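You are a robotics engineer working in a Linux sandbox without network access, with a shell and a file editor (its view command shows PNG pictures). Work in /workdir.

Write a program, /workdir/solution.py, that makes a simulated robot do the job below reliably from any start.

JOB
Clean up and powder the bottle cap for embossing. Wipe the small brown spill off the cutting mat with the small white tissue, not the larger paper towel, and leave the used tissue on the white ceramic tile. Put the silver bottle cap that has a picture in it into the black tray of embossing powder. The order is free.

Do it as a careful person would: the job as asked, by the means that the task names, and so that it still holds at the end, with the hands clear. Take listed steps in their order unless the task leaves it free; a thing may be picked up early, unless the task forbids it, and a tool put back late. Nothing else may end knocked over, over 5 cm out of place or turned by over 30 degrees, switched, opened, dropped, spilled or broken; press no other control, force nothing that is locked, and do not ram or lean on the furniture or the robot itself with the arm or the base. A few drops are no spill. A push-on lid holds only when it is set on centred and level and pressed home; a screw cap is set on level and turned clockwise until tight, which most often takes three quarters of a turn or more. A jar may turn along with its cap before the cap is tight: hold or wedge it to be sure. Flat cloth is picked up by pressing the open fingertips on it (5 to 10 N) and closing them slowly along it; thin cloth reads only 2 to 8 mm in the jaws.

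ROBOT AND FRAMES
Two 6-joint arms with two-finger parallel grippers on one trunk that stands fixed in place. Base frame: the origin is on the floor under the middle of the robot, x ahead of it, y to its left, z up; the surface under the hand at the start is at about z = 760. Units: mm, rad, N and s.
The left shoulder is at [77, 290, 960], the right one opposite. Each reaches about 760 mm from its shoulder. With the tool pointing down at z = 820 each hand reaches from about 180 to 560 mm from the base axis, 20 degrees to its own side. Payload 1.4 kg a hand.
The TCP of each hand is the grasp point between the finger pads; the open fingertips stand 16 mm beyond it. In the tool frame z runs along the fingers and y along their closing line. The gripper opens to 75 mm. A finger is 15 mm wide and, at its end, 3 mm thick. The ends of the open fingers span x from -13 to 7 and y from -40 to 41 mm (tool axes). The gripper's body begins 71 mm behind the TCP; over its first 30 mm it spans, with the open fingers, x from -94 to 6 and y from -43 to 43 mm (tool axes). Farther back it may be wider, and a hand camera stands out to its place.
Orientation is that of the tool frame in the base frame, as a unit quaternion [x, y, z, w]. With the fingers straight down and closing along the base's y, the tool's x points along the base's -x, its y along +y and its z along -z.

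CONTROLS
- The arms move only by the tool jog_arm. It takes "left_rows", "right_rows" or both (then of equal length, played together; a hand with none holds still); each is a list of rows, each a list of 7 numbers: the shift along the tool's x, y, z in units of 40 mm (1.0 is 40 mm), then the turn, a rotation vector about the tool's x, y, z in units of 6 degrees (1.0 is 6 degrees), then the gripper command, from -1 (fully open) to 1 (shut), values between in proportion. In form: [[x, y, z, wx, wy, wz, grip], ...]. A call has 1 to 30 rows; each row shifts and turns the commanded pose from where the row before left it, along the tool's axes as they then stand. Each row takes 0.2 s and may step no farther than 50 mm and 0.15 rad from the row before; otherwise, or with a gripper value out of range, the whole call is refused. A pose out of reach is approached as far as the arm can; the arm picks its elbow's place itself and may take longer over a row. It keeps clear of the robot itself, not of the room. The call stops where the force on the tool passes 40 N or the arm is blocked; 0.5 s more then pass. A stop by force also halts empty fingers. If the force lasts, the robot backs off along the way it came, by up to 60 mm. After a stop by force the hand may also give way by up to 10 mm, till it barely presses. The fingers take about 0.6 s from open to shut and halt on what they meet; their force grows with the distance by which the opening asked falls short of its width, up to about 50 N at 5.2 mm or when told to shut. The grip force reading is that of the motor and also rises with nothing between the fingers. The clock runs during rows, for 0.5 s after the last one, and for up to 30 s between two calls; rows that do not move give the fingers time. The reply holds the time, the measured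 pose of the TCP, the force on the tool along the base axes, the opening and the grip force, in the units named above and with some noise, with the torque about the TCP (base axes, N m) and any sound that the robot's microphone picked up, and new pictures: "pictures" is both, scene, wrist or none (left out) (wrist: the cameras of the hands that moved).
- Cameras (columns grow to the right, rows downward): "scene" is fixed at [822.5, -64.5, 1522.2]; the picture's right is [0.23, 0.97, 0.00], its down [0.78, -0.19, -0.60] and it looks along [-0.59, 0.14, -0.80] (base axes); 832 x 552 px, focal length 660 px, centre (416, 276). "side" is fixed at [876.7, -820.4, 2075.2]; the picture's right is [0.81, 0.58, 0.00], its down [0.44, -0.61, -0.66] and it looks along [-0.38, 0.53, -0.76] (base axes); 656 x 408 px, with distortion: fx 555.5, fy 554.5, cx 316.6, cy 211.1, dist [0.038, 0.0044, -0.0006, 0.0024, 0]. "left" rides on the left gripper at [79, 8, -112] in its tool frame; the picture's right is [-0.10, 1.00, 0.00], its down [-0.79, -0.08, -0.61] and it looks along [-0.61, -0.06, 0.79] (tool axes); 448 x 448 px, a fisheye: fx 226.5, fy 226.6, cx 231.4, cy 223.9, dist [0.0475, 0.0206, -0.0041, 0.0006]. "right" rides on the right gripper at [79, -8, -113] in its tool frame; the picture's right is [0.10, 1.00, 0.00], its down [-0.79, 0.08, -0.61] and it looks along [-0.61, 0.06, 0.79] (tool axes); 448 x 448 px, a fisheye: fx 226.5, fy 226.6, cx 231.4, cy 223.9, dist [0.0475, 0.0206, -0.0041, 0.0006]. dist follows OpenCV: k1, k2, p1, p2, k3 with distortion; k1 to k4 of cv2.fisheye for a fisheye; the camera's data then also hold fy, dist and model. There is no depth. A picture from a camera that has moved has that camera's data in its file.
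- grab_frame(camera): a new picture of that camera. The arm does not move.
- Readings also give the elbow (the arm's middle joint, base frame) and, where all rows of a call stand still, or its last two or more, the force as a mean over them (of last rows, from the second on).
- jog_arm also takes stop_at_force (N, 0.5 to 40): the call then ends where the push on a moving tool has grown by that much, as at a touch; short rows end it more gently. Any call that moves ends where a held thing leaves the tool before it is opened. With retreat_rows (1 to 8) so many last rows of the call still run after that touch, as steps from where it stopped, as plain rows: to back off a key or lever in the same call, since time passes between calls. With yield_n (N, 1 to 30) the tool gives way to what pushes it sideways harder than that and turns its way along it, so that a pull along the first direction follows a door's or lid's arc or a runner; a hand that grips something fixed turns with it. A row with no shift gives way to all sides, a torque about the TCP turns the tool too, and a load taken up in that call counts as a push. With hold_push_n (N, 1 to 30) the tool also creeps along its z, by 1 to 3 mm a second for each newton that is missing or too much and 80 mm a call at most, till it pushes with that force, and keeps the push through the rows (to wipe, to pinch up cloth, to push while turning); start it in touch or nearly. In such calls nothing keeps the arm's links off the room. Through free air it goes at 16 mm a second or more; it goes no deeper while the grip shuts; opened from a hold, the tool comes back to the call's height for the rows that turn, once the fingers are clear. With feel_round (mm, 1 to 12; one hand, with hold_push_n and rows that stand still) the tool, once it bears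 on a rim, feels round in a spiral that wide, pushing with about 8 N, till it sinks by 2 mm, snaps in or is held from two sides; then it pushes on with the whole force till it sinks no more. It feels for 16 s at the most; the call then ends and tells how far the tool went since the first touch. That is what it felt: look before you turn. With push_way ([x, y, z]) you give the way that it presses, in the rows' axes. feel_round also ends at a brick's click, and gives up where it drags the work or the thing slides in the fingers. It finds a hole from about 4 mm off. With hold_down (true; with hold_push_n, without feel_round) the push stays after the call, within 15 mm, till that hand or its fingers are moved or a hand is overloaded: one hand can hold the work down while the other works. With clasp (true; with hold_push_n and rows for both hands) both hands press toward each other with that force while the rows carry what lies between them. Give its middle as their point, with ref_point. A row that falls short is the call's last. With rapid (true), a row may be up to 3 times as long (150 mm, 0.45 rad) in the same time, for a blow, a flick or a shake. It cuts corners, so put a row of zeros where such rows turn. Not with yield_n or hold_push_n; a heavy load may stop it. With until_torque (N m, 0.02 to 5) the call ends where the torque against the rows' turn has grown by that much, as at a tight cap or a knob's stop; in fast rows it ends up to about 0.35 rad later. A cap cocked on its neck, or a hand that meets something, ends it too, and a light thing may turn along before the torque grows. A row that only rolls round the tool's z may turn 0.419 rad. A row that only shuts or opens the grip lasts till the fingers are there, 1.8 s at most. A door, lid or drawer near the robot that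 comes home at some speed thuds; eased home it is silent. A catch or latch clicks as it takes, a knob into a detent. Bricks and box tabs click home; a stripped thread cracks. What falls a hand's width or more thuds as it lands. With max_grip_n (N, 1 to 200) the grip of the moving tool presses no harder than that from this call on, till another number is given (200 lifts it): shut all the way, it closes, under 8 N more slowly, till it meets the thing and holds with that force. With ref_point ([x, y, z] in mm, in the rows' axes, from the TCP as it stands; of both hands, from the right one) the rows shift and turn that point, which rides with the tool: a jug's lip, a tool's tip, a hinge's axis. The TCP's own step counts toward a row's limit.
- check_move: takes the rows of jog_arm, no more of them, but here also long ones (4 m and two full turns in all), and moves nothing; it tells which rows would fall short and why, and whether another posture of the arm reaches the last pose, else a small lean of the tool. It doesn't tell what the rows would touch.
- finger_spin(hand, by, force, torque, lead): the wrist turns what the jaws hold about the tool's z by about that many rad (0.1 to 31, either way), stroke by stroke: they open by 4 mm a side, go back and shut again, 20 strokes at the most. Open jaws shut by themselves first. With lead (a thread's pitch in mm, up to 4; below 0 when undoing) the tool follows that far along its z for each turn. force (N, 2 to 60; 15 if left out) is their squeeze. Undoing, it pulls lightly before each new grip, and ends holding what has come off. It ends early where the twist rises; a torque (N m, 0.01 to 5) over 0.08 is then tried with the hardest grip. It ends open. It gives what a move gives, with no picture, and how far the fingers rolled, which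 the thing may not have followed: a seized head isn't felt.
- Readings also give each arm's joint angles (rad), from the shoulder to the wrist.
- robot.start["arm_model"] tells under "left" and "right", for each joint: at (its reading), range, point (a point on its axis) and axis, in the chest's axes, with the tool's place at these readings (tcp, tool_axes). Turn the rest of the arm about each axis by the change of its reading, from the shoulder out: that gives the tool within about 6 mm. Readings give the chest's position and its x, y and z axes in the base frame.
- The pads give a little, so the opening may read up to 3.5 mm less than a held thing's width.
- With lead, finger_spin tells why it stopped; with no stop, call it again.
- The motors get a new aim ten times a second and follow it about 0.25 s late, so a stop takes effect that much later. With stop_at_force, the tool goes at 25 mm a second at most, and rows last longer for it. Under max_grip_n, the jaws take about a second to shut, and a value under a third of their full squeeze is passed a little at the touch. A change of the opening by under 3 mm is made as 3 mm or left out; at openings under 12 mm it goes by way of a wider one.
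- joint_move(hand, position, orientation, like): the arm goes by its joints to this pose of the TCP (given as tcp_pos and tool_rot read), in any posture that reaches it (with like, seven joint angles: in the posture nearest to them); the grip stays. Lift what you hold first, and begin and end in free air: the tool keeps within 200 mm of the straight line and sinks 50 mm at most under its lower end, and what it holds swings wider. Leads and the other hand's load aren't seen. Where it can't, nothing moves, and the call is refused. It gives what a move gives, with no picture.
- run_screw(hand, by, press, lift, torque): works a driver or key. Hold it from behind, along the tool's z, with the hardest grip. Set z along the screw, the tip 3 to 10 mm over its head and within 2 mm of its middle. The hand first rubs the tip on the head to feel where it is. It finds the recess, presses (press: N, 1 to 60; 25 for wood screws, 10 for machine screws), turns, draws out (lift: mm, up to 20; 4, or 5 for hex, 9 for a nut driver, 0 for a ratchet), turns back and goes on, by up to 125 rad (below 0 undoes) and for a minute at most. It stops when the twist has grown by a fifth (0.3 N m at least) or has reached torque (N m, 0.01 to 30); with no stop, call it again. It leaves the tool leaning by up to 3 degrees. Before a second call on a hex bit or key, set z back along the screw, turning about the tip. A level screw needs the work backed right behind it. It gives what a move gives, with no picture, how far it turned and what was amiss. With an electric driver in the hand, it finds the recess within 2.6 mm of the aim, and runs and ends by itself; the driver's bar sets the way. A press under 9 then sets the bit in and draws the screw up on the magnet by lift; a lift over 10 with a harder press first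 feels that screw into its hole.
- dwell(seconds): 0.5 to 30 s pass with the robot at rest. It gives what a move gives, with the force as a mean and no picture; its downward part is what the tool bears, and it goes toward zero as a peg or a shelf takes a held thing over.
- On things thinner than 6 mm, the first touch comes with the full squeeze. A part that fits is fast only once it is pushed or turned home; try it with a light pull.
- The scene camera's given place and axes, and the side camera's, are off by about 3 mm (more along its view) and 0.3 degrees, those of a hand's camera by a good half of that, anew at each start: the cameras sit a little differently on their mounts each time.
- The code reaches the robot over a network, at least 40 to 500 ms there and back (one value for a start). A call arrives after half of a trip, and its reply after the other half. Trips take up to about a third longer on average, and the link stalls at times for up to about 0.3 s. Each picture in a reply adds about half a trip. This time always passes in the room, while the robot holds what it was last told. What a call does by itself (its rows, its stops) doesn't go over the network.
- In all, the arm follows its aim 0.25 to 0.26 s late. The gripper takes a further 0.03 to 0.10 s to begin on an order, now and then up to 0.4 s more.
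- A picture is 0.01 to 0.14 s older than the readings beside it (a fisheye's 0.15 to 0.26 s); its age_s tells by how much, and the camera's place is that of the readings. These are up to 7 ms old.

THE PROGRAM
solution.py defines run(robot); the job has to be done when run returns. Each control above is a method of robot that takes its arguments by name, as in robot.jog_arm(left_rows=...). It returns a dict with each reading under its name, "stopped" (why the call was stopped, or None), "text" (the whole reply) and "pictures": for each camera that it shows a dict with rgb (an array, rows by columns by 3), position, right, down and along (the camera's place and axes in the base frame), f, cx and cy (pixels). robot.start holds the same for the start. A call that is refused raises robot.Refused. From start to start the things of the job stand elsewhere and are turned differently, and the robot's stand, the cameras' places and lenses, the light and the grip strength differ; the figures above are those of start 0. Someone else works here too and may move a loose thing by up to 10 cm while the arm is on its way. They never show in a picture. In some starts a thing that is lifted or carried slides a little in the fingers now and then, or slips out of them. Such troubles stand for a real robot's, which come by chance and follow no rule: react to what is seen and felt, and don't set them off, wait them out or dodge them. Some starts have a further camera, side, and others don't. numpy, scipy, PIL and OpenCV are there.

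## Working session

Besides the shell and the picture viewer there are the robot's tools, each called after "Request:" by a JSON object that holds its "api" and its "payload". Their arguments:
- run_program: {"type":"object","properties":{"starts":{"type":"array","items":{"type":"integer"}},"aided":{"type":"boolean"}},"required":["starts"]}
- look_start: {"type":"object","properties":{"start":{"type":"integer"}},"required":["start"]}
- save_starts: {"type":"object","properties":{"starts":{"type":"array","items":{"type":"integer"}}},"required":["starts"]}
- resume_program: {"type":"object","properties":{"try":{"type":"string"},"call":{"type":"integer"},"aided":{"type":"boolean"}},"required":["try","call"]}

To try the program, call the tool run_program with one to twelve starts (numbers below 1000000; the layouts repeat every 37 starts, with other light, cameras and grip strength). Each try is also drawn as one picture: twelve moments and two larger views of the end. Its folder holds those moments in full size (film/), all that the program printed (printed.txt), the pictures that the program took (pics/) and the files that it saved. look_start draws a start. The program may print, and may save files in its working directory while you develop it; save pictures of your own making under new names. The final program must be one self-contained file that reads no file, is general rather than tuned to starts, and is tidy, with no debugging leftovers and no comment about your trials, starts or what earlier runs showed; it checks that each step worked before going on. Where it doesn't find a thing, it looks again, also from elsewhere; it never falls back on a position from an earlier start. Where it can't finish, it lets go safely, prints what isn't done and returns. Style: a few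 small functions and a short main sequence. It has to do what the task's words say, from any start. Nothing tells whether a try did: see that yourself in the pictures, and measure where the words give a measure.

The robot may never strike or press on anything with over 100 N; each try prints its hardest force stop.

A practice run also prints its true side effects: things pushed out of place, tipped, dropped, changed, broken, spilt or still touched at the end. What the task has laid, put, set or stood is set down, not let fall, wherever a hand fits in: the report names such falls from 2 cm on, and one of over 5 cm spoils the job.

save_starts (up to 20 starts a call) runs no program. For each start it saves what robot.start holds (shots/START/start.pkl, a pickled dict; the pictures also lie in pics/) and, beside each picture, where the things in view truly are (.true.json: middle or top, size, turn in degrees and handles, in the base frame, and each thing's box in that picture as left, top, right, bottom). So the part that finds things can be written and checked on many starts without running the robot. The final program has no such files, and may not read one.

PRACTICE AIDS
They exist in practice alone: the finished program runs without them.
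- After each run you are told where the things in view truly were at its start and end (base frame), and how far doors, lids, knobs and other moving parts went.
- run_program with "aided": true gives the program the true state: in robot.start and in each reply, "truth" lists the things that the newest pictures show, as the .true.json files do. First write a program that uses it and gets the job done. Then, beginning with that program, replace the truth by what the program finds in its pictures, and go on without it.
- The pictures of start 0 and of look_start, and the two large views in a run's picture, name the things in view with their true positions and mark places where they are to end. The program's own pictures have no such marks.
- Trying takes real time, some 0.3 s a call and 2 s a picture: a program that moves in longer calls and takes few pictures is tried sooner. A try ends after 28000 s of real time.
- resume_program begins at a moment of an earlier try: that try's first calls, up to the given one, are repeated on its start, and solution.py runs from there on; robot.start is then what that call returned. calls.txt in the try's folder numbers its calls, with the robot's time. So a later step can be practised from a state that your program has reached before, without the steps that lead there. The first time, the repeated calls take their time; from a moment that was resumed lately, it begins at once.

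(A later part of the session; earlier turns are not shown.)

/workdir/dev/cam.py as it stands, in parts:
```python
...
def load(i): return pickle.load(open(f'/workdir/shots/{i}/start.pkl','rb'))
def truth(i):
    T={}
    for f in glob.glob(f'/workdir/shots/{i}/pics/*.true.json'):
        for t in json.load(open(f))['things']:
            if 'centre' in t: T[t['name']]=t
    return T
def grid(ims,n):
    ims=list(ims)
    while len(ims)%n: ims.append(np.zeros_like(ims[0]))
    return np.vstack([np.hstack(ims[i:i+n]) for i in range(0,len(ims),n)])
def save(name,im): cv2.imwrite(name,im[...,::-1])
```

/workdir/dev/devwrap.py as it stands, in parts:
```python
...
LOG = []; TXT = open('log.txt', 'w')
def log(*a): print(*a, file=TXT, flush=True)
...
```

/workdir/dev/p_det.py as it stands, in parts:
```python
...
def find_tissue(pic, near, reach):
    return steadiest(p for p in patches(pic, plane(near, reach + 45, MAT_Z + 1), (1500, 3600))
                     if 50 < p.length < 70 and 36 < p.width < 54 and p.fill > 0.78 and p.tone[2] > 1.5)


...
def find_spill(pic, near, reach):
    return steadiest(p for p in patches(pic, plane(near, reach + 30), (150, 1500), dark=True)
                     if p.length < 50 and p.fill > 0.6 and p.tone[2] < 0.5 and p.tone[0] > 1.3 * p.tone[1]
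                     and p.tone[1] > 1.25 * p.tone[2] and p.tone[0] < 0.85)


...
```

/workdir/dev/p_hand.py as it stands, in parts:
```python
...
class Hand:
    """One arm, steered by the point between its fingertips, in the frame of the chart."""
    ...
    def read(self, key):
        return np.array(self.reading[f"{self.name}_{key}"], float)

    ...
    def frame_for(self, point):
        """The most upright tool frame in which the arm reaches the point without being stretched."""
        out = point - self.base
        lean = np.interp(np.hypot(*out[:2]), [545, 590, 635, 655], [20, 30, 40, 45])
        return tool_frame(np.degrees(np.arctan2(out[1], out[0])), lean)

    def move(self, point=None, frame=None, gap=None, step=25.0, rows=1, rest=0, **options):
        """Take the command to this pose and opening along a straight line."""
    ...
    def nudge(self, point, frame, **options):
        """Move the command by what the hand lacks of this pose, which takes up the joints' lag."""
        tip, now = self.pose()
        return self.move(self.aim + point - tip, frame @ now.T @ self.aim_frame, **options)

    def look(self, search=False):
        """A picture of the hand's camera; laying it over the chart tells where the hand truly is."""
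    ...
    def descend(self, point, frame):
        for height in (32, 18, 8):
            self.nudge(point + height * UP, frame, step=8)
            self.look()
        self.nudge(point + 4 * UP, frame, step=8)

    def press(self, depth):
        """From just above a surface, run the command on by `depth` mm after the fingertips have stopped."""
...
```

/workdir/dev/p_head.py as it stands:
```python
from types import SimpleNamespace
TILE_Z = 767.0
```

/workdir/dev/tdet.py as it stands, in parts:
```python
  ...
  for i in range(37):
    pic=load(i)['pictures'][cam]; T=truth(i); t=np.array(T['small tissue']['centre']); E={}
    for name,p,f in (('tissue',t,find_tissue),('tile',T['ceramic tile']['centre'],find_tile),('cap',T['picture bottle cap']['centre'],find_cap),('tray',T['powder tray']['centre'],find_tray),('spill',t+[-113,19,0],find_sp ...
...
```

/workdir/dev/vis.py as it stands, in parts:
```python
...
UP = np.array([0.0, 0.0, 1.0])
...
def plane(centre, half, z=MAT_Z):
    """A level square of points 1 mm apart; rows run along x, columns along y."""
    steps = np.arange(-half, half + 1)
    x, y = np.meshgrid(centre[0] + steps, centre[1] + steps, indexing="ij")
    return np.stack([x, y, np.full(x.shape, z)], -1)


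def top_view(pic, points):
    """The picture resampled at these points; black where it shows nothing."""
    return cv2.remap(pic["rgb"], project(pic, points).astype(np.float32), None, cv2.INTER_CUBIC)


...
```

```bash
cd /workdir/dev; cat p_hand.py; echo ----; cat devwrap.py; echo ----; cat e6.py; echo ----; cat show.py; echo ----; cat tops.py; echo ---; cat cam.py; ls ../runs
```

```text
# ---------------------------------------------------------------- moving a hand

TIP = np.array([6.0, 0.0, 16.0])


def tool_frame(yaw, lean):
    """Fingers down, leaning away along the heading `yaw`, with a level closing line (degrees)."""
    return Rotation.from_euler("ZY", [yaw, 180 - lean], degrees=True).as_matrix()


class Hand:
    """One arm, steered by the point between its fingertips, in the frame of the chart."""

    def __init__(self, robot, name, chart):
        self.robot, self.name, self.chart, self.reading = robot, name, chart, robot.start
        self.base = np.array(robot.start["arm_model"][name]["point"][0]) + robot.start["chest position"]
        self.turn_error, self.shift_error = np.eye(3), np.zeros(3)
        self.aim, self.aim_frame = self.home = self.pose()
        self.gap = 75.0

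    def read(self, key):
        return np.array(self.reading[f"{self.name}_{key}"], float)

    def pose(self):
        frame = self.turn_error @ Rotation.from_quat(self.read("tool_rot")).as_matrix()
        return self.read("tcp_pos") + self.shift_error + frame @ TIP, frame

    @property
    def tip(self):
        return self.pose()[0]

    def distance(self, point):
        return np.hypot(*(point - self.base)[:2])

    def frame_for(self, point):
        """The most upright tool frame in which the arm reaches the point without being stretched."""
        out = point - self.base
        lean = np.interp(np.hypot(*out[:2]), [545, 590, 635, 655], [20, 30, 40, 45])
        return tool_frame(np.degrees(np.arctan2(out[1], out[0])), lean)

    def move(self, point=None, frame=None, gap=None, step=25.0, rows=1, rest=0, **options):
        """Take the command to this pose and opening along a straight line."""
        point = self.aim if point is None else np.asarray(point, float)
        frame = self.aim_frame if frame is None else frame
        gap = self.gap if gap is None else gap
        turn = Rotation.from_matrix(self.aim_frame.T @ frame).as_rotvec()
        count = int(np.ceil(max(np.linalg.norm(point - self.aim) / step, np.linalg.norm(turn) / 0.09, rows)))
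        swing = TIP - Rotation.from_rotvec(turn / count).apply(TIP)
        plan = []
        for i, opening in enumerate(np.linspace(self.gap, gap, count + 1)[1:]):
            axes = self.aim_frame @ Rotation.from_rotvec(turn * i / count).as_matrix()
            shift = axes.T @ (point - self.aim) / count + swing
            plan.append([*shift / 40, *np.degrees(turn) / count / 6, 1 - opening / 37.5])
        plan += [[0] * 6 + plan[-1][6:]] * rest
        self.aim, self.aim_frame, self.gap = point, frame, gap
        for first in range(0, len(plan), 30):
            self.reading = self.robot.jog_arm(**{f"{self.name}_rows": np.array(plan[first:first + 30]).tolist()}, **options)
            if self.reading["stopped"]:
                self.aim, self.aim_frame = self.pose()
                return False
        return True

    def nudge(self, point, frame, **options):
        """Move the command by what the hand lacks of this pose, which takes up the joints' lag."""
        tip, now = self.pose()
        return self.move(self.aim + point - tip, frame @ now.T @ self.aim_frame, **options)

    def look(self, search=False):
        """A picture of the hand's camera; laying it over the chart tells where the hand truly is."""
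        raw = self.robot.grab_frame(camera=self.name)["pictures"][self.name]
        tcp = self.read("tcp_pos")
        pic = displaced(raw, self.turn_error, tcp, self.shift_error)
        centre = np.append((pic["position"] + self.tip)[:2] / 2, MAT_Z)
        fitted, self.match = refine_alignment(search_alignment(pic, self.chart, centre) if search else pic, self.chart, centre)
        if self.match < 0.6:
            return pic
        turn = Rotation.align_vectors(*([p[key] for key in ("right", "down", "along")] for p in (fitted, raw)))[0].as_matrix()
        shift = fitted["position"] + turn @ (tcp - raw["position"]) - tcp
        self.aim, self.aim_frame = self.aim + shift - self.shift_error, turn @ self.turn_error.T @ self.aim_frame
        self.turn_error, self.shift_error = turn, shift
        return fitted

    def outward(self):
        return np.cross(self.aim_frame[:, 1], UP)

    def descend(self, point, frame):
        for height in (32, 18, 8):
            self.nudge(point + height * UP, frame, step=8)
            self.look()
        self.nudge(point + 4 * UP, frame, step=8)

    def press(self, depth):
        """From just above a surface, run the command on by `depth` mm after the fingertips have stopped."""
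        free_lag = (self.tip - self.aim)[2]
        for _ in range(6):
            missing = depth - ((self.tip - self.aim)[2] - free_lag)
            if missing < 1.5:
                return True
            self.move(self.aim - (missing + 1) * (UP + 0.3 * self.outward()), step=5, rest=1)
        return False
----


# ---- development logging (not part of the final program)
import pickle, traceback
np.set_printoptions(precision=1, suppress=True, linewidth=200)
LOG = []; TXT = open('log.txt', 'w')
def log(*a): print(*a, file=TXT, flush=True)
def angles(R):
    a = Rotation.from_matrix(R @ np.diag([-1, 1, -1.])).as_euler('ZXY', degrees=True); return np.array([a[0], -a[2], a[1]])
import sys
def _who():
    f = sys._getframe(2); n = []
    while f and f.f_code.co_name not in ('run',) and len(n) < 2:
        if f.f_code.co_name not in ('nudge', '<genexpr>', '<lambda>'): n.append(f.f_code.co_name[:9])
        f = f.f_back
    return '/'.join(n[::-1])
_move, _look = Hand.move, Hand.look
def _m(s, *a, **k):
    r = _move(s, *a, **k); p, R = s.pose()
    log(f"    {s.name[0]} {_who():19s} t={s.reading['time']:.0f} at", p, angles(R), 'lag', p - s.aim, 'F', s.read('wrist_force'), 'gap', s.read('finger_gap'), s.read('gripper_force'), s.reading['stopped'] or '')
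    return r
def _l(s, *a, **k):
    pic = _look(s, *a, **k); p, R = s.pose()
    LOG.append((_who(), s.name, p, R, {'pictures': {s.name: pic}, s.name + '_tcp_pos': s.read('tcp_pos')}))
    log(f"#{len(LOG):<3d}{s.name[0]} {_who():19s} look at", p, angles(R), f'match {getattr(s,"match",-1):.2f} err', s.shift_error, Rotation.from_matrix(s.turn_error).as_rotvec(degrees=True))
    return pic
Hand.move, Hand.look = _m, _l
_run = run
def run(robot):
    try: _run(robot)
    except Exception: log(traceback.format_exc()); raise
    finally: pickle.dump(LOG, open('log.pkl', 'wb'))
----

def residue(pic, c):
    pts = plane(c, 55); v = top_view(pic, pts).astype(np.float32) + 4
    lr = cv2.GaussianBlur(np.log(v[..., 0] / v[..., 2]), (0, 0), 1.5)
    mat = pts[..., 0] > c[0] - 42
    d = (lr - np.median(lr[mat])) * mat
    m = d > 0.09
    return int(m.sum()), int(d[m].sum()), (pts[m].mean(0) - c)[:2] if m.any() else None


def run(robot):
    chart = robot.start['pictures']['scene']
    V = {582: 'E', 767: 'F', 418: 'G', 810: 'H'}[min((582, 767, 418, 810), key=lambda x: abs(x - chart['position'][0]))]
    h = Hand(robot, 'right', chart)
    t = find_tissue(chart, (480, 30), 330); R0 = R = h.frame_for(t.at)
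    h.move(t.at + [-60, -20, 120], R, gap=24)
    pic = h.look(True)
    S = find_spill(pic, (480, -50), 120); log('RES', V, residue(pic, S.at))
    h.move(t.at + 60 * UP); t = find_tissue(h.look(), t.at, 110)
    h.descend(t.at, R); h.press(18 if V != 'F' else 12)
    R = h.frame_for(S.at); side = R[:, 1]; out = np.cross(side, UP)
    def check(tag):
        h.move(h.aim + 50 * UP, step=10)
        h.move(S.at + 85 * UP + 25 * out, R0); log('RES', V, tag, len(LOG) + 1, residue(h.look(), S.at), h.read('finger_gap'))
    def down(A, z):
        h.move(A + 45 * UP, R)
        for z in (25, max(z, 8), z): h.nudge(A + z * UP, R, step=8)
    if V == 'F':
        h.move(h.aim + [0, 0, -8] + (S.at - t.at) * [1.05, 1.05, 0], step=8); h.look()
        for d in (30, -60, 60, -30): h.move(h.aim + d * side, step=8)
        h.look(); h.move(h.aim + 70 * np.array([1, -.3, 0]), step=8); h.look()
        h.move(h.aim + 50 * UP, step=10); h.move(S.at + 85 * UP + 25 * out, R0); log('RES', V, len(LOG) + 1, residue(h.look(), S.at))
        return
    h.move(gap=0, rows=12, rest=2, **({'max_grip_n': 4} if V == 'E' else {}))
    h.move(t.at + 50 * UP, R0, step=10); h.look()
    if V in 'EG':
        down(S.at, 5); h.look(); robot.dwell(seconds=8); h.look(); check('dab')
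        down(S.at, 4); a0 = h.aim
        for d in (20, -20, 20, -20, 0): h.move(a0 + d * side, step=4)
        h.look(); check('brush')
        if V == 'E':
            down(S.at, 8); h.press(5); a0 = h.aim
            for d in (35, -35, 0): h.move(a0 + d * side, step=8)
            h.look(); check('rub')
        else:
            robot.dwell(seconds=30); log('RES', V, 'wait', len(LOG) + 1, residue(h.look(), S.at))
    if V == 'H':
        down(S.at - 50 * out, 8); h.press(8); h.move(h.aim + 110 * out, step=10); h.look(); check('sweep')
        down(S.at + 40 * out, 8); h.press(8); h.move(h.aim - 90 * out, step=2); h.look(); check('slow')
----
from cam import *
import sys
L=pickle.load(open(glob.glob('../runs/'+sys.argv[1])[0]+'/log.pkl','rb'))
ims=[]
for k in sys.argv[3:]:
    tag,n,p,R,r=L[int(k)-1]
    if sys.argv[2]=='h': im=r['pictures'][n]['rgb'][90:250,150:320]
    else:
        pic=r['pictures']['scene']; u,v=project(pic,r[n+'_tcp_pos']).astype(int)+200; im=np.pad(pic['rgb'],((200,200),(200,200),(0,0)))[v-60:v+100,u-85:u+85]
    im=cv2.resize(im,None,fx=2,fy=2,interpolation=cv2.INTER_CUBIC)
    cv2.putText(im,f'{k} {tag}',(3,18),0,0.6,(255,255,0),2); ims.append(im)
save('h.png',grid(ims,4))
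----
from vis import *
from cam import grid,save
import sys,glob,pickle
L=pickle.load(open(glob.glob('../runs/'+sys.argv[1])[0]+'/log.pkl','rb'))
c=[float(x) for x in sys.argv[2].split(',')]
ims=[]
for k in sys.argv[3:]:
    tag,n,p,R,r=L[int(k)-1]
    im=cv2.resize(top_view(r['pictures'][n],plane(c,50)),None,fx=2.6,fy=2.6,interpolation=cv2.INTER_CUBIC)
    cv2.putText(im,f'{k} {tag}',(3,18),0,0.6,(255,255,0),2); ims.append(im)
save('h.png',grid(ims,min(len(ims),5)))
---
import cv2, numpy as np, pickle, json, glob
def project(pic, P):
    d=np.asarray(P,float)-pic['position']
    x,y,z=d@pic['right'],d@pic['down'],d@pic['along']
    k=pic.get('dist'); fy=pic.get('fy',pic['f'])
    if pic.get('model')=='fisheye':
        r=np.hypot(x,y)+1e-9; t=np.arctan2(r,z); t2=t*t
        s=t*(1+t2*(k[0]+t2*(k[1]+t2*(k[2]+t2*k[3]))))/r
        u,v=x*s,y*s
    else:
        z=np.maximum(z,1e-3); u,v=x/z,y/z
        if k is not None:
            r2=u*u+v*v; s=1+r2*(k[0]+r2*(k[1]+r2*k[4]))
            u,v=u*s+2*k[2]*u*v+k[3]*(r2+2*u*u), v*s+k[2]*(r2+2*v*v)+2*k[3]*u*v
    return np.stack([pic['cx']+pic['f']*u,pic['cy']+fy*v],-1)
def top(pic,x0,x1,y0,y1,z=762,s=1.0):
    X,Y=np.meshgrid(np.arange(x0,x1,1/s),np.arange(y0,y1,1/s),indexing='ij')
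    uv=project(pic,np.stack([X,Y,np.full_like(X,z)],-1)).astype(np.float32)
    return cv2.remap(pic['rgb'],uv[...,0],uv[...,1],cv2.INTER_CUBIC)
def load(i): return pickle.load(open(f'/workdir/shots/{i}/start.pkl','rb'))
def truth(i):
    T={}
    for f in glob.glob(f'/workdir/shots/{i}/pics/*.true.json'):
        for t in json.load(open(f))['things']:
            if 'centre' in t: T[t['name']]=t
    return T
def grid(ims,n):
    ims=list(ims)
    while len(ims)%n: ims.append(np.zeros_like(ims[0]))
    return np.vstack([np.hstack(ims[i:i+n]) for i in range(0,len(ims),n)])
def save(name,im): cv2.imwrite(name,im[...,::-1])
003_start0
004_start0
004_start25
005_start3
006_start3
007_start18
007_start2
007_start3
007_start35
008_start18
008_start2
008_start3
008_start35
```

```bash
cd /workdir/dev; grep RES ../runs/008_start*/log.txt; ls ../runs/008_start3; cat ../runs/008_start3/printed.txt | head -20
```

```text
../runs/008_start18/log.txt:RES G (759, 637, array([-0.6, -0.2]))
../runs/008_start18/log.txt:RES G dab 9 (847, 351, array([-1.6, -1.4])) 2.0
../runs/008_start18/log.txt:RES G brush 11 (553, 147, array([ 1.5, -1.7])) 2.0
../runs/008_start18/log.txt:RES G wait 12 (467, 139, array([4.6, 1.2]))
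../runs/008_start2/log.txt:RES F (794, 687, array([-0.6, -0.3]))
../runs/008_start2/log.txt:RES F 9 (790, 389, array([ 1. , -0.8]))
../runs/008_start3/log.txt:RES E (783, 712, array([-0.8, -0. ]))
../runs/008_start3/log.txt:RES E dab 9 (761, 285, array([1.5, 1.9])) 1.8
../runs/008_start3/log.txt:RES E brush 11 (656, 151, array([-1.2,  1.2])) 1.8
../runs/008_start3/log.txt:RES E rub 13 (937, 192, array([-4.9, -1.7])) 1.8
../runs/008_start35/log.txt:RES H (782, 658, array([-0.7, -0.1]))
../runs/008_start35/log.txt:RES H sweep 8 (976, 259, array([-6.3, -3.2])) 1.4
../runs/008_start35/log.txt:RES H slow 10 (1043, 221, array([-18.6,  -9.9])) 1.4
calls.txt
film
film.png
log.pkl
log.txt
pics
printed.txt
solution.py
```

View /workdir/start0/pics/000_scene.png

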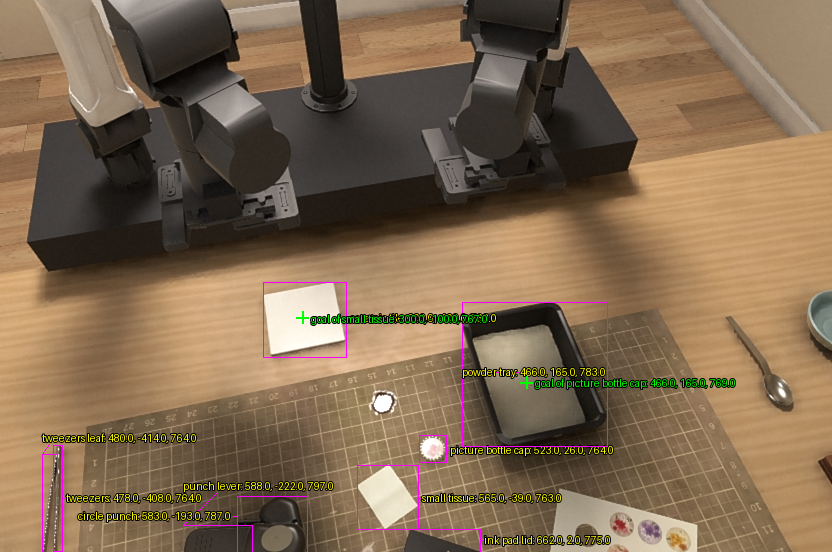

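```bash
cd /workdir/dev; grep '^#' ../runs/008_start18/log.txt | cut -c1-120; python - <<'E'
from vis import *
from cam import grid,save,truth
import pickle,glob
ims=[]
for s,ks in ((18,(1,9,11,12)),(3,(1,9,11,13))):
    L=pickle.load(open(f'../runs/008_start{s}/log.pkl','rb'))
    T=truth(s)
    c=np.array(T['small tissue']['centre'][:2])+[-115,20]
    for k in ks:
        tag,n,p,R,r=L[k-1]
        im=cv2.resize(top_view(r['pictures'][n],plane(c,50)),None,fx=2.6,fy=2.6,interpolation=cv2.INTER_CUBIC)
        cv2.putText(im,f'{s}:{k} {tag}',(3,18),0,0.6,(255,255,0),2); ims.append(im)
save('h.png',grid(ims,4))
E
```

```text
#1  r                     look at [498.3 -75.7 877.4] [27.  21.9  0.5] match 0.91 err [-2.3 -9.9 -7.5] [-0.5  2.6  0.5]
#2  r                     look at [568.3 -43.1 833.1] [27.3 22.9  0.4] match 0.51 err [-2.3 -9.9 -7.5] [-0.5  2.6  0.5]
#3  r descend             look at [571.9 -43.7 785.6] [27.1 23.3  0.6] match 0.90 err [  1.  -12.5  -6.4] [-0.2  2.4  0.
#4  r descend             look at [568.5 -45.7 772.4] [26.5 23.   0.5] match 0.90 err [  0.9 -15.5  -9.8] [-0.2  3.   0.
#5  r descend             look at [571.4 -37.2 773.5] [27.1 24.9 -0.1] match 0.90 err [  1.9 -15.   -8.5] [-0.2  2.6  0.
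#6  r                     look at [574.5 -37.  822.7] [26.7 25.6 -0.5] match 0.80 err [  1.4 -13.   -8.2] [-0.4  2.4  0.
#7  r                     look at [451.2 -27.4 767.7] [35.  19.5 -0.3] match 0.87 err [  2.9 -15.3  -6.4] [-0.7  2.4  0.
#8  r                     look at [450.9 -27.1 767.4] [35.  19.5 -0.3] match 0.87 err [  2.6 -14.9  -6.7] [-0.8  2.4  0.
#9  r check               look at [469.1 -13.2 833.5] [27.3 23.5  0.2] match 0.89 err [  2.3 -14.9 -10.2] [-0.7  2.3  0.
#10 r                     look at [450.3 -28.9 762.9] [35.4 19.7  0.7] match 0.88 err [  2.5 -15.4  -7. ] [-0.6  2.5  0.
#11 r check               look at [468.9 -12.1 836.1] [27.6 23.6 -0.1] match 0.90 err [  1.4 -15.1 -11.2] [-1.   2.4  0.
#12 r                     look at [469.7 -11.1 838.3] [27.4 23.8 -0.1] match 0.91 err [  2.2 -14.1  -8.9] [-0.9  2.3  0.
```

View /workdir/dev/h.png

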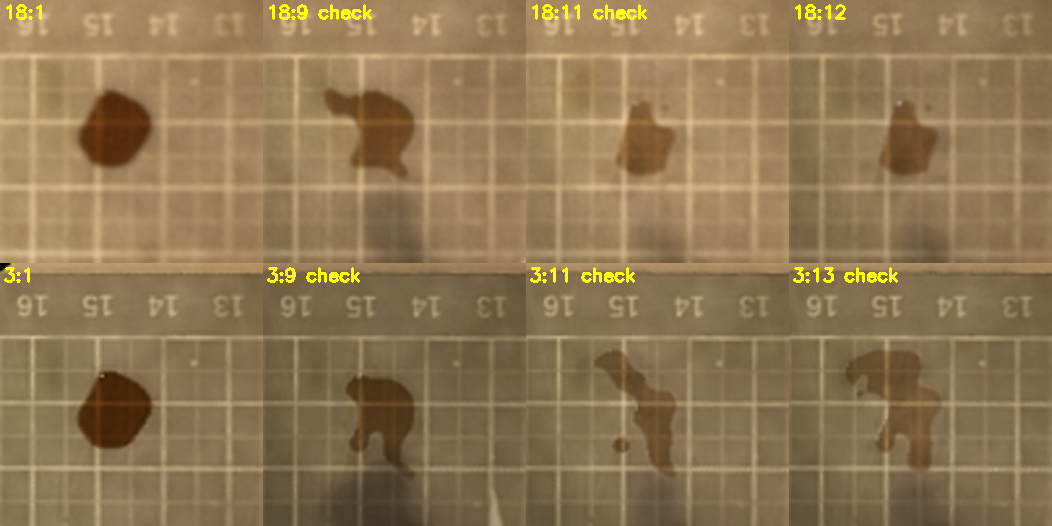

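```bash
cd /workdir/dev; python - <<'E'
from vis import *
from cam import grid,save,truth
import pickle,glob
ims=[]
for s,ks in ((18,(6,7,8,9,10,11)),(3,(6,7,9,11,12,13))):
    L=pickle.load(open(f'../runs/008_start{s}/log.pkl','rb'))
    for k in ks:
        tag,n,p,R,r=L[k-1]
        im=cv2.resize(r['pictures'][n]['rgb'][110:230,175:295],None,fx=2.6,fy=2.6,interpolation=cv2.INTER_CUBIC)
        cv2.putText(im,f'{s}:{k} {tag}',(3,18),0,0.6,(255,255,0),2); ims.append(im)
save('h.png',grid(ims,4))
E
```

```text
(no output)
```

View /workdir/dev/h.png

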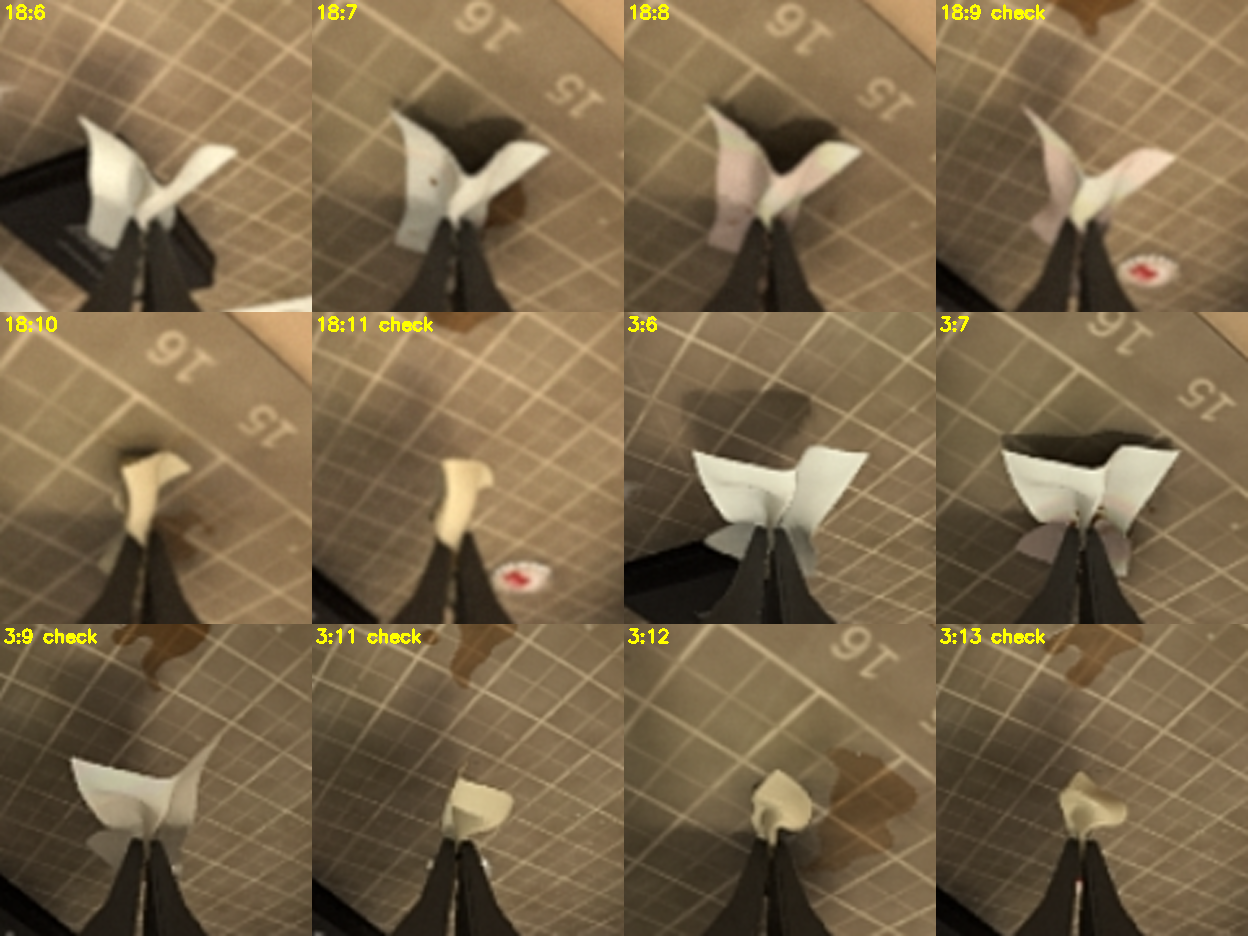

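```bash
cd /workdir/dev; cat > e7.py <<'E'

def residue(pic, c):
    pts = plane(c, 55); v = top_view(pic, pts).astype(np.float32) + 4
    lr = cv2.GaussianBlur(np.log(v[..., 0] / v[..., 2]), (0, 0), 1.5)
    mat = pts[..., 0] > c[0] - 42
    d = (lr - np.median(lr[mat])) * mat
    m = d > 0.09
    return int(m.sum()), int(d[m].sum()), round(float(np.percentile(d[m], 90)), 2) if m.any() else 0, (pts[m].mean(0) - c) if m.any() else np.zeros(3)


def run(robot):
    chart = robot.start['pictures']['scene']
    V = {582: 'I', 767: 'J', 418: 'K', 810: 'L'}[min((582, 767, 418, 810), key=lambda x: abs(x - chart['position'][0]))]
    h = Hand(robot, 'right', chart)
    t = find_tissue(chart, (480, 30), 330); R0 = R = h.frame_for(t.at)
    h.move(t.at + [-60, -20, 120], R, gap=24)
    pic = h.look(True)
    S = find_spill(pic, (480, -50), 120); log('RES', V, residue(pic, S.at))
    h.move(t.at + 60 * UP); t = find_tissue(h.look(), t.at, 110)
    h.descend(t.at, R); h.press(18)
    R = h.frame_for(S.at); side = R[:, 1]; out = np.cross(side, UP)
    def check(tag):
        h.move(h.aim + 50 * UP, step=10)
        h.move(S.at + 85 * UP + 25 * out, R0); r = residue(h.look(), S.at); log('RES', V, tag, len(LOG), r, h.read('finger_gap'))
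        return S.at + r[3]
    def down(A, z):
        h.move(A + 45 * UP, R)
        for z in (25, max(z, 8), z): h.nudge(A + z * UP, R, step=8)
    def brush(A):
        down(A, 4); a0 = h.aim
        for d in (20, -20, 20, -20, 0): h.move(a0 + d * side, step=4)
        h.look(); return check('brush')
    def soak(A):
        down(A, 3); h.move(gap=34, rows=5); h.move(h.aim + 45 * UP, step=8); h.look()
        robot.dwell(seconds=30); h.look()
        h.descend(A, R); h.press(12); h.move(gap=0, rows=12, rest=2)
        return check('soak')
    h.move(gap=0, rows=12, rest=2)
    h.move(t.at + 50 * UP, R0, step=10); h.look()
    A = S.at
    if V == 'I': A = brush(A); A = brush(A); A = soak(A)
    if V == 'J': A = soak(A); A = brush(A)
    if V == 'K':
        for _ in range(6): A = brush(A)
    if V == 'L':
        for _ in range(4):
            down(A, 2); robot.dwell(seconds=30); h.look(); A = check('dab')
E
cat vis.py p_head.py p_det.py p_hand.py e7.py devwrap.py > ../solution.py
```

```text
(no output)
```

Request:
{"api": "run_program", "payload": {"starts": [3,2,18,35]}}

```text
start 3: the program ran to its end; ended at 124 s after 63 calls; force stops 0; side effects: wipe is still touched; picture: runs/009_start3/film.png
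truly, at the start (base frame, mm): small tissue middle [565.0, -39.0, 763.0], its own corners [[529.0, -29.0, 762.0], [546.0, -71.0, 762.0], [601.0, -49.0, 762.0], [585.0, -7.0, 762.0]], 100% lying open; ceramic tile top [300.0, -100.0, 767.0], turned -93.0 degrees; picture bottle cap middle [569.0, 52.0, 764.0], turned 103.0 degrees; powder tray middle [494.0, 290.0, 783.0], turned 6.0 degrees; ceramic tile middle [300.0, -100.0, 763.0], turned -90.0 degrees; circle punch middle [583.0, -193.0, 787.0], turned 78.0 degrees; punch lever middle [588.0, -222.0, 797.0], turned to -0.0 degrees (shut 0.0, open 14.0); teaspoon middle [502.0, 470.0, 768.0], turned 0.0 degrees
truly, at the end (base frame, mm): small tissue middle [468.0, -9.0, 838.0], its own corners [[466.0, -11.0, 836.0], [456.0, -20.0, 834.0], [485.0, -5.0, 836.0], [473.0, 0.0, 834.0]], 16% lying open; ceramic tile top [300.0, -100.0, 767.0], turned -93.0 degrees; picture bottle cap middle [569.0, 52.0, 764.0], turned 103.0 degrees; powder tray middle [494.0, 290.0, 783.0], turned 6.0 degrees; ceramic tile middle [300.0, -100.0, 763.0], turned -90.0 degrees; ink pad lid middle [662.0, 2.0, 775.0], turned 59.0 degrees; embossing ink pad middle [662.0, 2.0, 768.0], turned 59.0 degrees; circle punch middle [583.0, -193.0, 787.0], turned 78.0 degrees; punch lever middle [588.0, -222.0, 797.0], turned to -0.0 degrees (shut 0.0, open 14.0); cutting mat middle [701.0, 0.0, 761.0], turned -90.0 degrees; lighter safety switch middle [728.0, -73.0, 772.0], slid to 0.0 (shut 0.0, open 5.0); blank bottle cap middle [637.0, -222.0, 776.0], turned -90.0 degrees; wooden block middle [670.0, -236.0, 768.0], turned -12.0 degrees; utility lighter middle [802.0, -78.0, 772.0], turned -90.0 degrees; lighter trigger middle [773.0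, -84.0, 773.0], slid to -0.0 (shut 0.0, open 8.0); paper towel middle [779.0, -30.0, 762.0], its own corners [[796.0, 50.0, 762.0], [704.0, -64.0, 762.0], [762.0, -110.0, 762.0], [853.0, 4.0, 762.0]], 100% lying open
truly, parts that move: punch lever turns from 0 (shut) to 14 (open) degrees: -0 at the start, -0 to -0 on the way, -0 at the end; lighter safety switch slides from 0 (shut) to 5 (open) mm: 0 at the start, 0 to 0 on the way, 0 at the end; lighter trigger slides from 0 (shut) to 8 (open) mm: -0 at the start, -0 to -0 on the way, -0 at the end

start 2: the program ran to its end; ended at 139 s after 50 calls; force stops 0; side effects: wipe is still touched; picture: runs/009_start2/film.png
truly, at the start (base frame, mm): small tissue middle [565.0, -39.0, 763.0], its own corners [[529.0, -29.0, 762.0], [546.0, -71.0, 762.0], [601.0, -49.0, 762.0], [585.0, -7.0, 762.0]], 100% lying open; ceramic tile top [300.0, -100.0, 767.0], turned -93.0 degrees; picture bottle cap middle [526.0, 105.0, 764.0], turned -98.0 degrees; powder tray middle [482.0, 269.0, 783.0], turned -158.0 degrees; ceramic tile middle [300.0, -100.0, 763.0], turned -90.0 degrees; circle punch middle [583.0, -193.0, 787.0], turned 78.0 degrees; punch lever middle [588.0, -222.0, 797.0], turned to -0.0 degrees (shut 0.0, open 14.0); teaspoon middle [502.0, 470.0, 768.0], turned 0.0 degrees
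truly, at the end (base frame, mm): small tissue middle [465.0, -4.0, 836.0], its own corners [[463.0, 0.0, 832.0], [454.0, -17.0, 828.0], [485.0, -6.0, 842.0], [471.0, 8.0, 834.0]], 20% lying open; ceramic tile top [300.0, -100.0, 767.0], turned -93.0 degrees; picture bottle cap middle [526.0, 105.0, 764.0], turned -98.0 degrees; powder tray middle [482.0, 269.0, 783.0], turned -158.0 degrees; ceramic tile middle [300.0, -100.0, 763.0], turned -90.0 degrees; ink pad lid middle [662.0, 2.0, 775.0], turned 59.0 degrees; embossing ink pad middle [662.0, 2.0, 768.0], turned 59.0 degrees; circle punch middle [583.0, -193.0, 787.0], turned 78.0 degrees; cutting mat middle [701.0, 0.0, 761.0], turned -90.0 degrees; punch lever middle [588.0, -222.0, 797.0], turned to -0.0 degrees (shut 0.0, open 14.0); lighter safety switch middle [728.0, -73.0, 772.0], slid to 0.0 (shut 0.0, open 5.0); blank bottle cap middle [637.0, -222.0, 776.0], turned -90.0 degrees; utility lighter middle [802.0, -78.0, 772.0], turned -90.0 degrees; wooden block middle [670.0, -236.0, 768.0], turned -12.0 degrees; paper towel middle [779.0, -30.0, 762.0], its own corners [[796.0, 50.0, 762.0], [704.0, -64.0, 762.0], [762.0, -110.0, 762.0], [853.0, 4.0, 762.0]], 100% lying open; lighter trigger middle [773.0, -84.0, 773.0], slid to -0.0 (shut 0.0, open 8.0)
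truly, parts that move: punch lever turns from 0 (shut) to 14 (open) degrees: -0 at the start, -0 to -0 on the way, -0 at the end; lighter safety switch slides from 0 (shut) to 5 (open) mm: 0 at the start, 0 to 0 on the way, 0 at the end; lighter trigger slides from 0 (shut) to 8 (open) mm: -0 at the start, -0 to -0 on the way, -0 at the end

start 18: the program ran to its end; ended at 140 s after 94 calls; force stops 0; side effects: wipe is still touched; picture: runs/009_start18/film.png
truly, at the start (base frame, mm): small tissue middle [565.0, -39.0, 763.0], its own corners [[529.0, -29.0, 762.0], [546.0, -71.0, 762.0], [601.0, -49.0, 762.0], [585.0, -7.0, 762.0]], 100% lying open; ceramic tile top [300.0, -100.0, 767.0], turned -93.0 degrees; picture bottle cap middle [570.0, 95.0, 764.0], turned -66.0 degrees; powder tray middle [515.0, 244.0, 783.0], turned -99.0 degrees; ceramic tile middle [300.0, -100.0, 763.0], turned -90.0 degrees; punch lever middle [588.0, -222.0, 797.0], turned to -0.0 degrees (shut 0.0, open 14.0); circle punch middle [583.0, -193.0, 787.0], turned 78.0 degrees; tweezers middle [478.0, -408.0, 764.0], turned 0.0 degrees; tweezers leaf middle [480.0, -414.0, 764.0], turned to -0.0 degrees (shut 0.0, open 5.0); blank bottle cap middle [637.0, -222.0, 776.0], turned -90.0 degrees; ink pad lid middle [662.0, 2.0, 775.0], turned 59.0 degrees; wooden block middle [670.0, -236.0, 768.0], turned -12.0 degrees; embossing ink pad middle [662.0, 2.0, 768.0], turned 59.0 degrees
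truly, at the end (base frame, mm): small tissue middle [468.0, -7.0, 844.0], its own corners [[464.0, -8.0, 837.0], [456.0, -9.0, 840.0], [486.0, -12.0, 852.0], [479.0, -2.0, 838.0]], 17% lying open; ceramic tile top [300.0, -100.0, 767.0], turned -93.0 degrees; picture bottle cap middle [570.0, 95.0, 764.0], turned -66.0 degrees; powder tray middle [515.0, 244.0, 783.0], turned -99.0 degrees; ink pad lid middle [662.0, 2.0, 775.0], turned 59.0 degrees; ceramic tile middle [300.0, -100.0, 763.0], turned -90.0 degrees; embossing ink pad middle [662.0, 2.0, 768.0], turned 59.0 degrees; circle punch middle [583.0, -193.0, 787.0], turned 78.0 degrees; cutting mat middle [701.0, 0.0, 761.0], turned -90.0 degrees; punch lever middle [588.0, -222.0, 797.0], turned to -0.0 degrees (shut 0.0, open 14.0); lighter safety switch middle [728.0, -73.0, 772.0], slid to 0.0 (shut 0.0, open 5.0); blank bottle cap middle [637.0, -222.0, 776.0], turned -90.0 degrees; utility lighter middle [802.0, -78.0, 772.0], turned -90.0 degrees; wooden block middle [670.0, -236.0, 768.0], turned -12.0 degrees; paper towel middle [779.0, -30.0, 762.0], its own corners [[796.0, 50.0, 762.0], [704.0, -64.0, 762.0], [762.0, -110.0, 762.0], [853.0, 4.0, 762.0]], 100% lying open; lighter trigger middle [773.0, -84.0, 773.0], slid to -0.0 (shut 0.0, open 8.0)
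truly, parts that move: punch lever turns from 0 (shut) to 14 (open) degrees: -0 at the start, -0 to -0 on the way, -0 at the end; tweezers leaf turns from 0 (shut) to 5 (open) degrees: -0 at the start, -0 to -0 on the way, -0 at the end; lighter safety switch slides from 0 (shut) to 5 (open) mm: 0 at the start, 0 to 0 on the way, 0 at the end; lighter trigger slides from 0 (shut) to 8 (open) mm: -0 at the start, -0 to -0 on the way, -0 at the end

start 35: the program ran to its end; ended at 182 s after 52 calls; force stops 0; side effects: wipe is still touched; picture: runs/009_start35/film.png
truly, at the start (base frame, mm): small tissue middle [565.0, -39.0, 763.0], its own corners [[529.0, -29.0, 762.0], [546.0, -71.0, 762.0], [601.0, -49.0, 762.0], [585.0, -7.0, 762.0]], 100% lying open; ceramic tile top [300.0, -100.0, 767.0], turned -93.0 degrees; picture bottle cap middle [537.0, 7.0, 764.0], turned -5.0 degrees; powder tray middle [488.0, 189.0, 783.0], turned 77.0 degrees; ceramic tile middle [300.0, -100.0, 763.0], turned -90.0 degrees; circle punch middle [583.0, -193.0, 787.0], turned 78.0 degrees; punch lever middle [588.0, -222.0, 797.0], turned to -0.0 degrees (shut 0.0, open 14.0)
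truly, at the end (base frame, mm): small tissue middle [468.0, -7.0, 835.0], its own corners [[450.0, -8.0, 825.0], [453.0, -14.0, 834.0], [492.0, -5.0, 832.0], [489.0, 10.0, 831.0]], 36% lying open; ceramic tile top [300.0, -100.0, 767.0], turned -93.0 degrees; picture bottle cap middle [537.0, 7.0, 764.0], turned -5.0 degrees; powder tray middle [488.0, 189.0, 783.0], turned 77.0 degrees; ink pad lid middle [662.0, 2.0, 775.0], turned 59.0 degrees; ceramic tile middle [300.0, -100.0, 763.0], turned -90.0 degrees; embossing ink pad middle [662.0, 2.0, 768.0], turned 59.0 degrees; circle punch middle [583.0, -193.0, 787.0], turned 78.0 degrees; cutting mat middle [701.0, 0.0, 761.0], turned -90.0 degrees; punch lever middle [588.0, -222.0, 797.0], turned to -0.0 degrees (shut 0.0, open 14.0); lighter safety switch middle [728.0, -73.0, 772.0], slid to 0.0 (shut 0.0, open 5.0); blank bottle cap middle [637.0, -222.0, 776.0], turned -90.0 degrees; utility lighter middle [802.0, -78.0, 772.0], turned -90.0 degrees; wooden block middle [670.0, -236.0, 768.0], turned -12.0 degrees; paper towel middle [779.0, -30.0, 762.0], its own corners [[796.0, 50.0, 762.0], [704.0, -64.0, 762.0], [762.0, -110.0, 762.0], [853.0, 4.0, 762.0]], 100% lying open; picture sheet middle [755.0, 163.0, 762.0], its own corners [[678.0, 293.0, 762.0], [603.0, 158.0, 762.0], [831.0, 32.0, 762.0], [906.0, 168.0, 762.0]], 100% lying open
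truly, parts that move: punch lever turns from 0 (shut) to 14 (open) degrees: -0 at the start, -0 to -0 on the way, -0 at the end; lighter safety switch slides from 0 (shut) to 5 (open) mm: 0 at the start, 0 to 0 on the way, 0 at the end
```

```bash
cd /workdir/dev; grep -h RES ../runs/009_start*/log.txt; python - <<'E'
from vis import *
from cam import grid,save,truth
import pickle,glob,re
ims=[]
for s in (3,2,18,35):
    L=pickle.load(open(f'../runs/009_start{s}/log.pkl','rb'))
    ks=[k+1 for k,l in enumerate(L) if 'check' in l[0] or l[0]=='soak'][:6]
    T=truth(s)
    c=np.array(T['small tissue']['centre'][:2])+[-115,20]
    row=[]
    for k in ks:
        tag,n,p,R,r=L[k-1]
        im=cv2.resize(top_view(r['pictures'][n],plane(c,50)),None,fx=2,fy=2,interpolation=cv2.INTER_CUBIC)
        cv2.putText(im,f'{s}:{k} {tag}',(3,18),0,0.5,(255,255,0),1); row.append(im)
    ims+=row+[row[0]*0]*(6-len(row))
save('h.png',grid(ims,6))
E
```

```text
RES K (762, 639, 1.25, array([-0.6, -0.2,  0. ]))
RES K brush 8 (533, 143, 0.38, array([1.6, 1.6, 0. ])) 1.7
RES K brush 10 (702, 172, 0.33, array([-2.8,  0.6,  0. ])) 1.7
RES K brush 12 (831, 201, 0.33, array([-2.2,  0.3,  0. ])) 1.7
RES K brush 14 (745, 185, 0.33, array([-3.1, -0. ,  0. ])) 1.7
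RES K brush 16 (867, 201, 0.31, array([-3.7, -1. ,  0. ])) 1.7
RES K brush 18 (920, 205, 0.3, array([-4.3, -0.5,  0. ])) 1.7
RES J (794, 687, 1.23, array([-0.6, -0.3,  0. ]))
RES J soak 12 (702, 179, 0.35, array([-9.1,  0.7,  0. ])) 1.7
RES J brush 14 (854, 208, 0.31, array([-12. ,   1.6,   0. ])) 1.8
RES I (780, 707, 1.3, array([-0.7, -0.2,  0. ]))
RES I brush 8 (565, 206, 0.5, array([12.9,  5.9,  0. ])) 1.4
RES I brush 10 (651, 170, 0.35, array([12.8,  6.1,  0. ])) 1.4
RES I soak 16 (630, 165, 0.35, array([12.7,  7.1,  0. ])) 1.6
RES L (769, 651, 1.28, array([-0.5, -0.2,  0. ]))
RES L dab 8 (473, 125, 0.39, array([-1.8, -0.2,  0. ])) 1.6
RES L dab 10 (563, 143, 0.38, array([0.7, 2.6, 0. ])) 1.6
RES L dab 12 (740, 197, 0.37, array([-2.8, -0.6,  0. ])) 1.6
RES L dab 14 (849, 206, 0.32, array([-7. , -3.1,  0. ])) 1.6
```

View /workdir/dev/h.png

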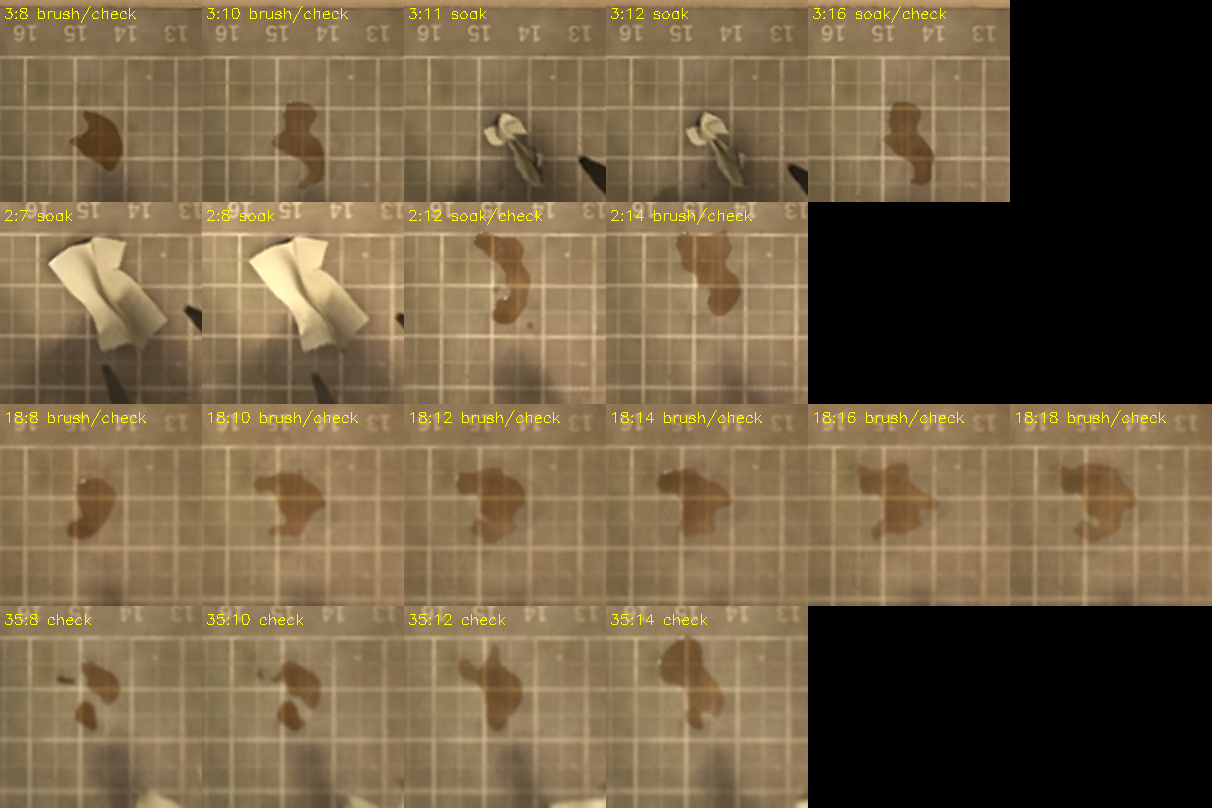

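```bash
cd /workdir/dev; python - <<'E'
from vis import *
from cam import grid,save,truth
import pickle,glob,re
ims=[]
for s,ks in ((3,(10,11,12,13,15,16)),(2,(1,7,8,9,11,12))):
    L=pickle.load(open(f'../runs/009_start{s}/log.pkl','rb'))
    T=truth(s)
    c=np.array(T['small tissue']['centre'][:2])+[-113,22]
    for k in ks:
        tag,n,p,R,r=L[k-1]
        pts=plane(c,40); pts=cv2.resize(pts,None,fx=4,fy=4)
        im=top_view(r['pictures'][n],pts)
        im=np.clip(im*1.4,0,255).astype(np.uint8)
        cv2.putText(im,f'{s}:{k} {tag}',(3,18),0,0.5,(255,255,0),1); ims.append(im)
save('h.png',grid(ims,3))
E
```

```text
(no output)
```

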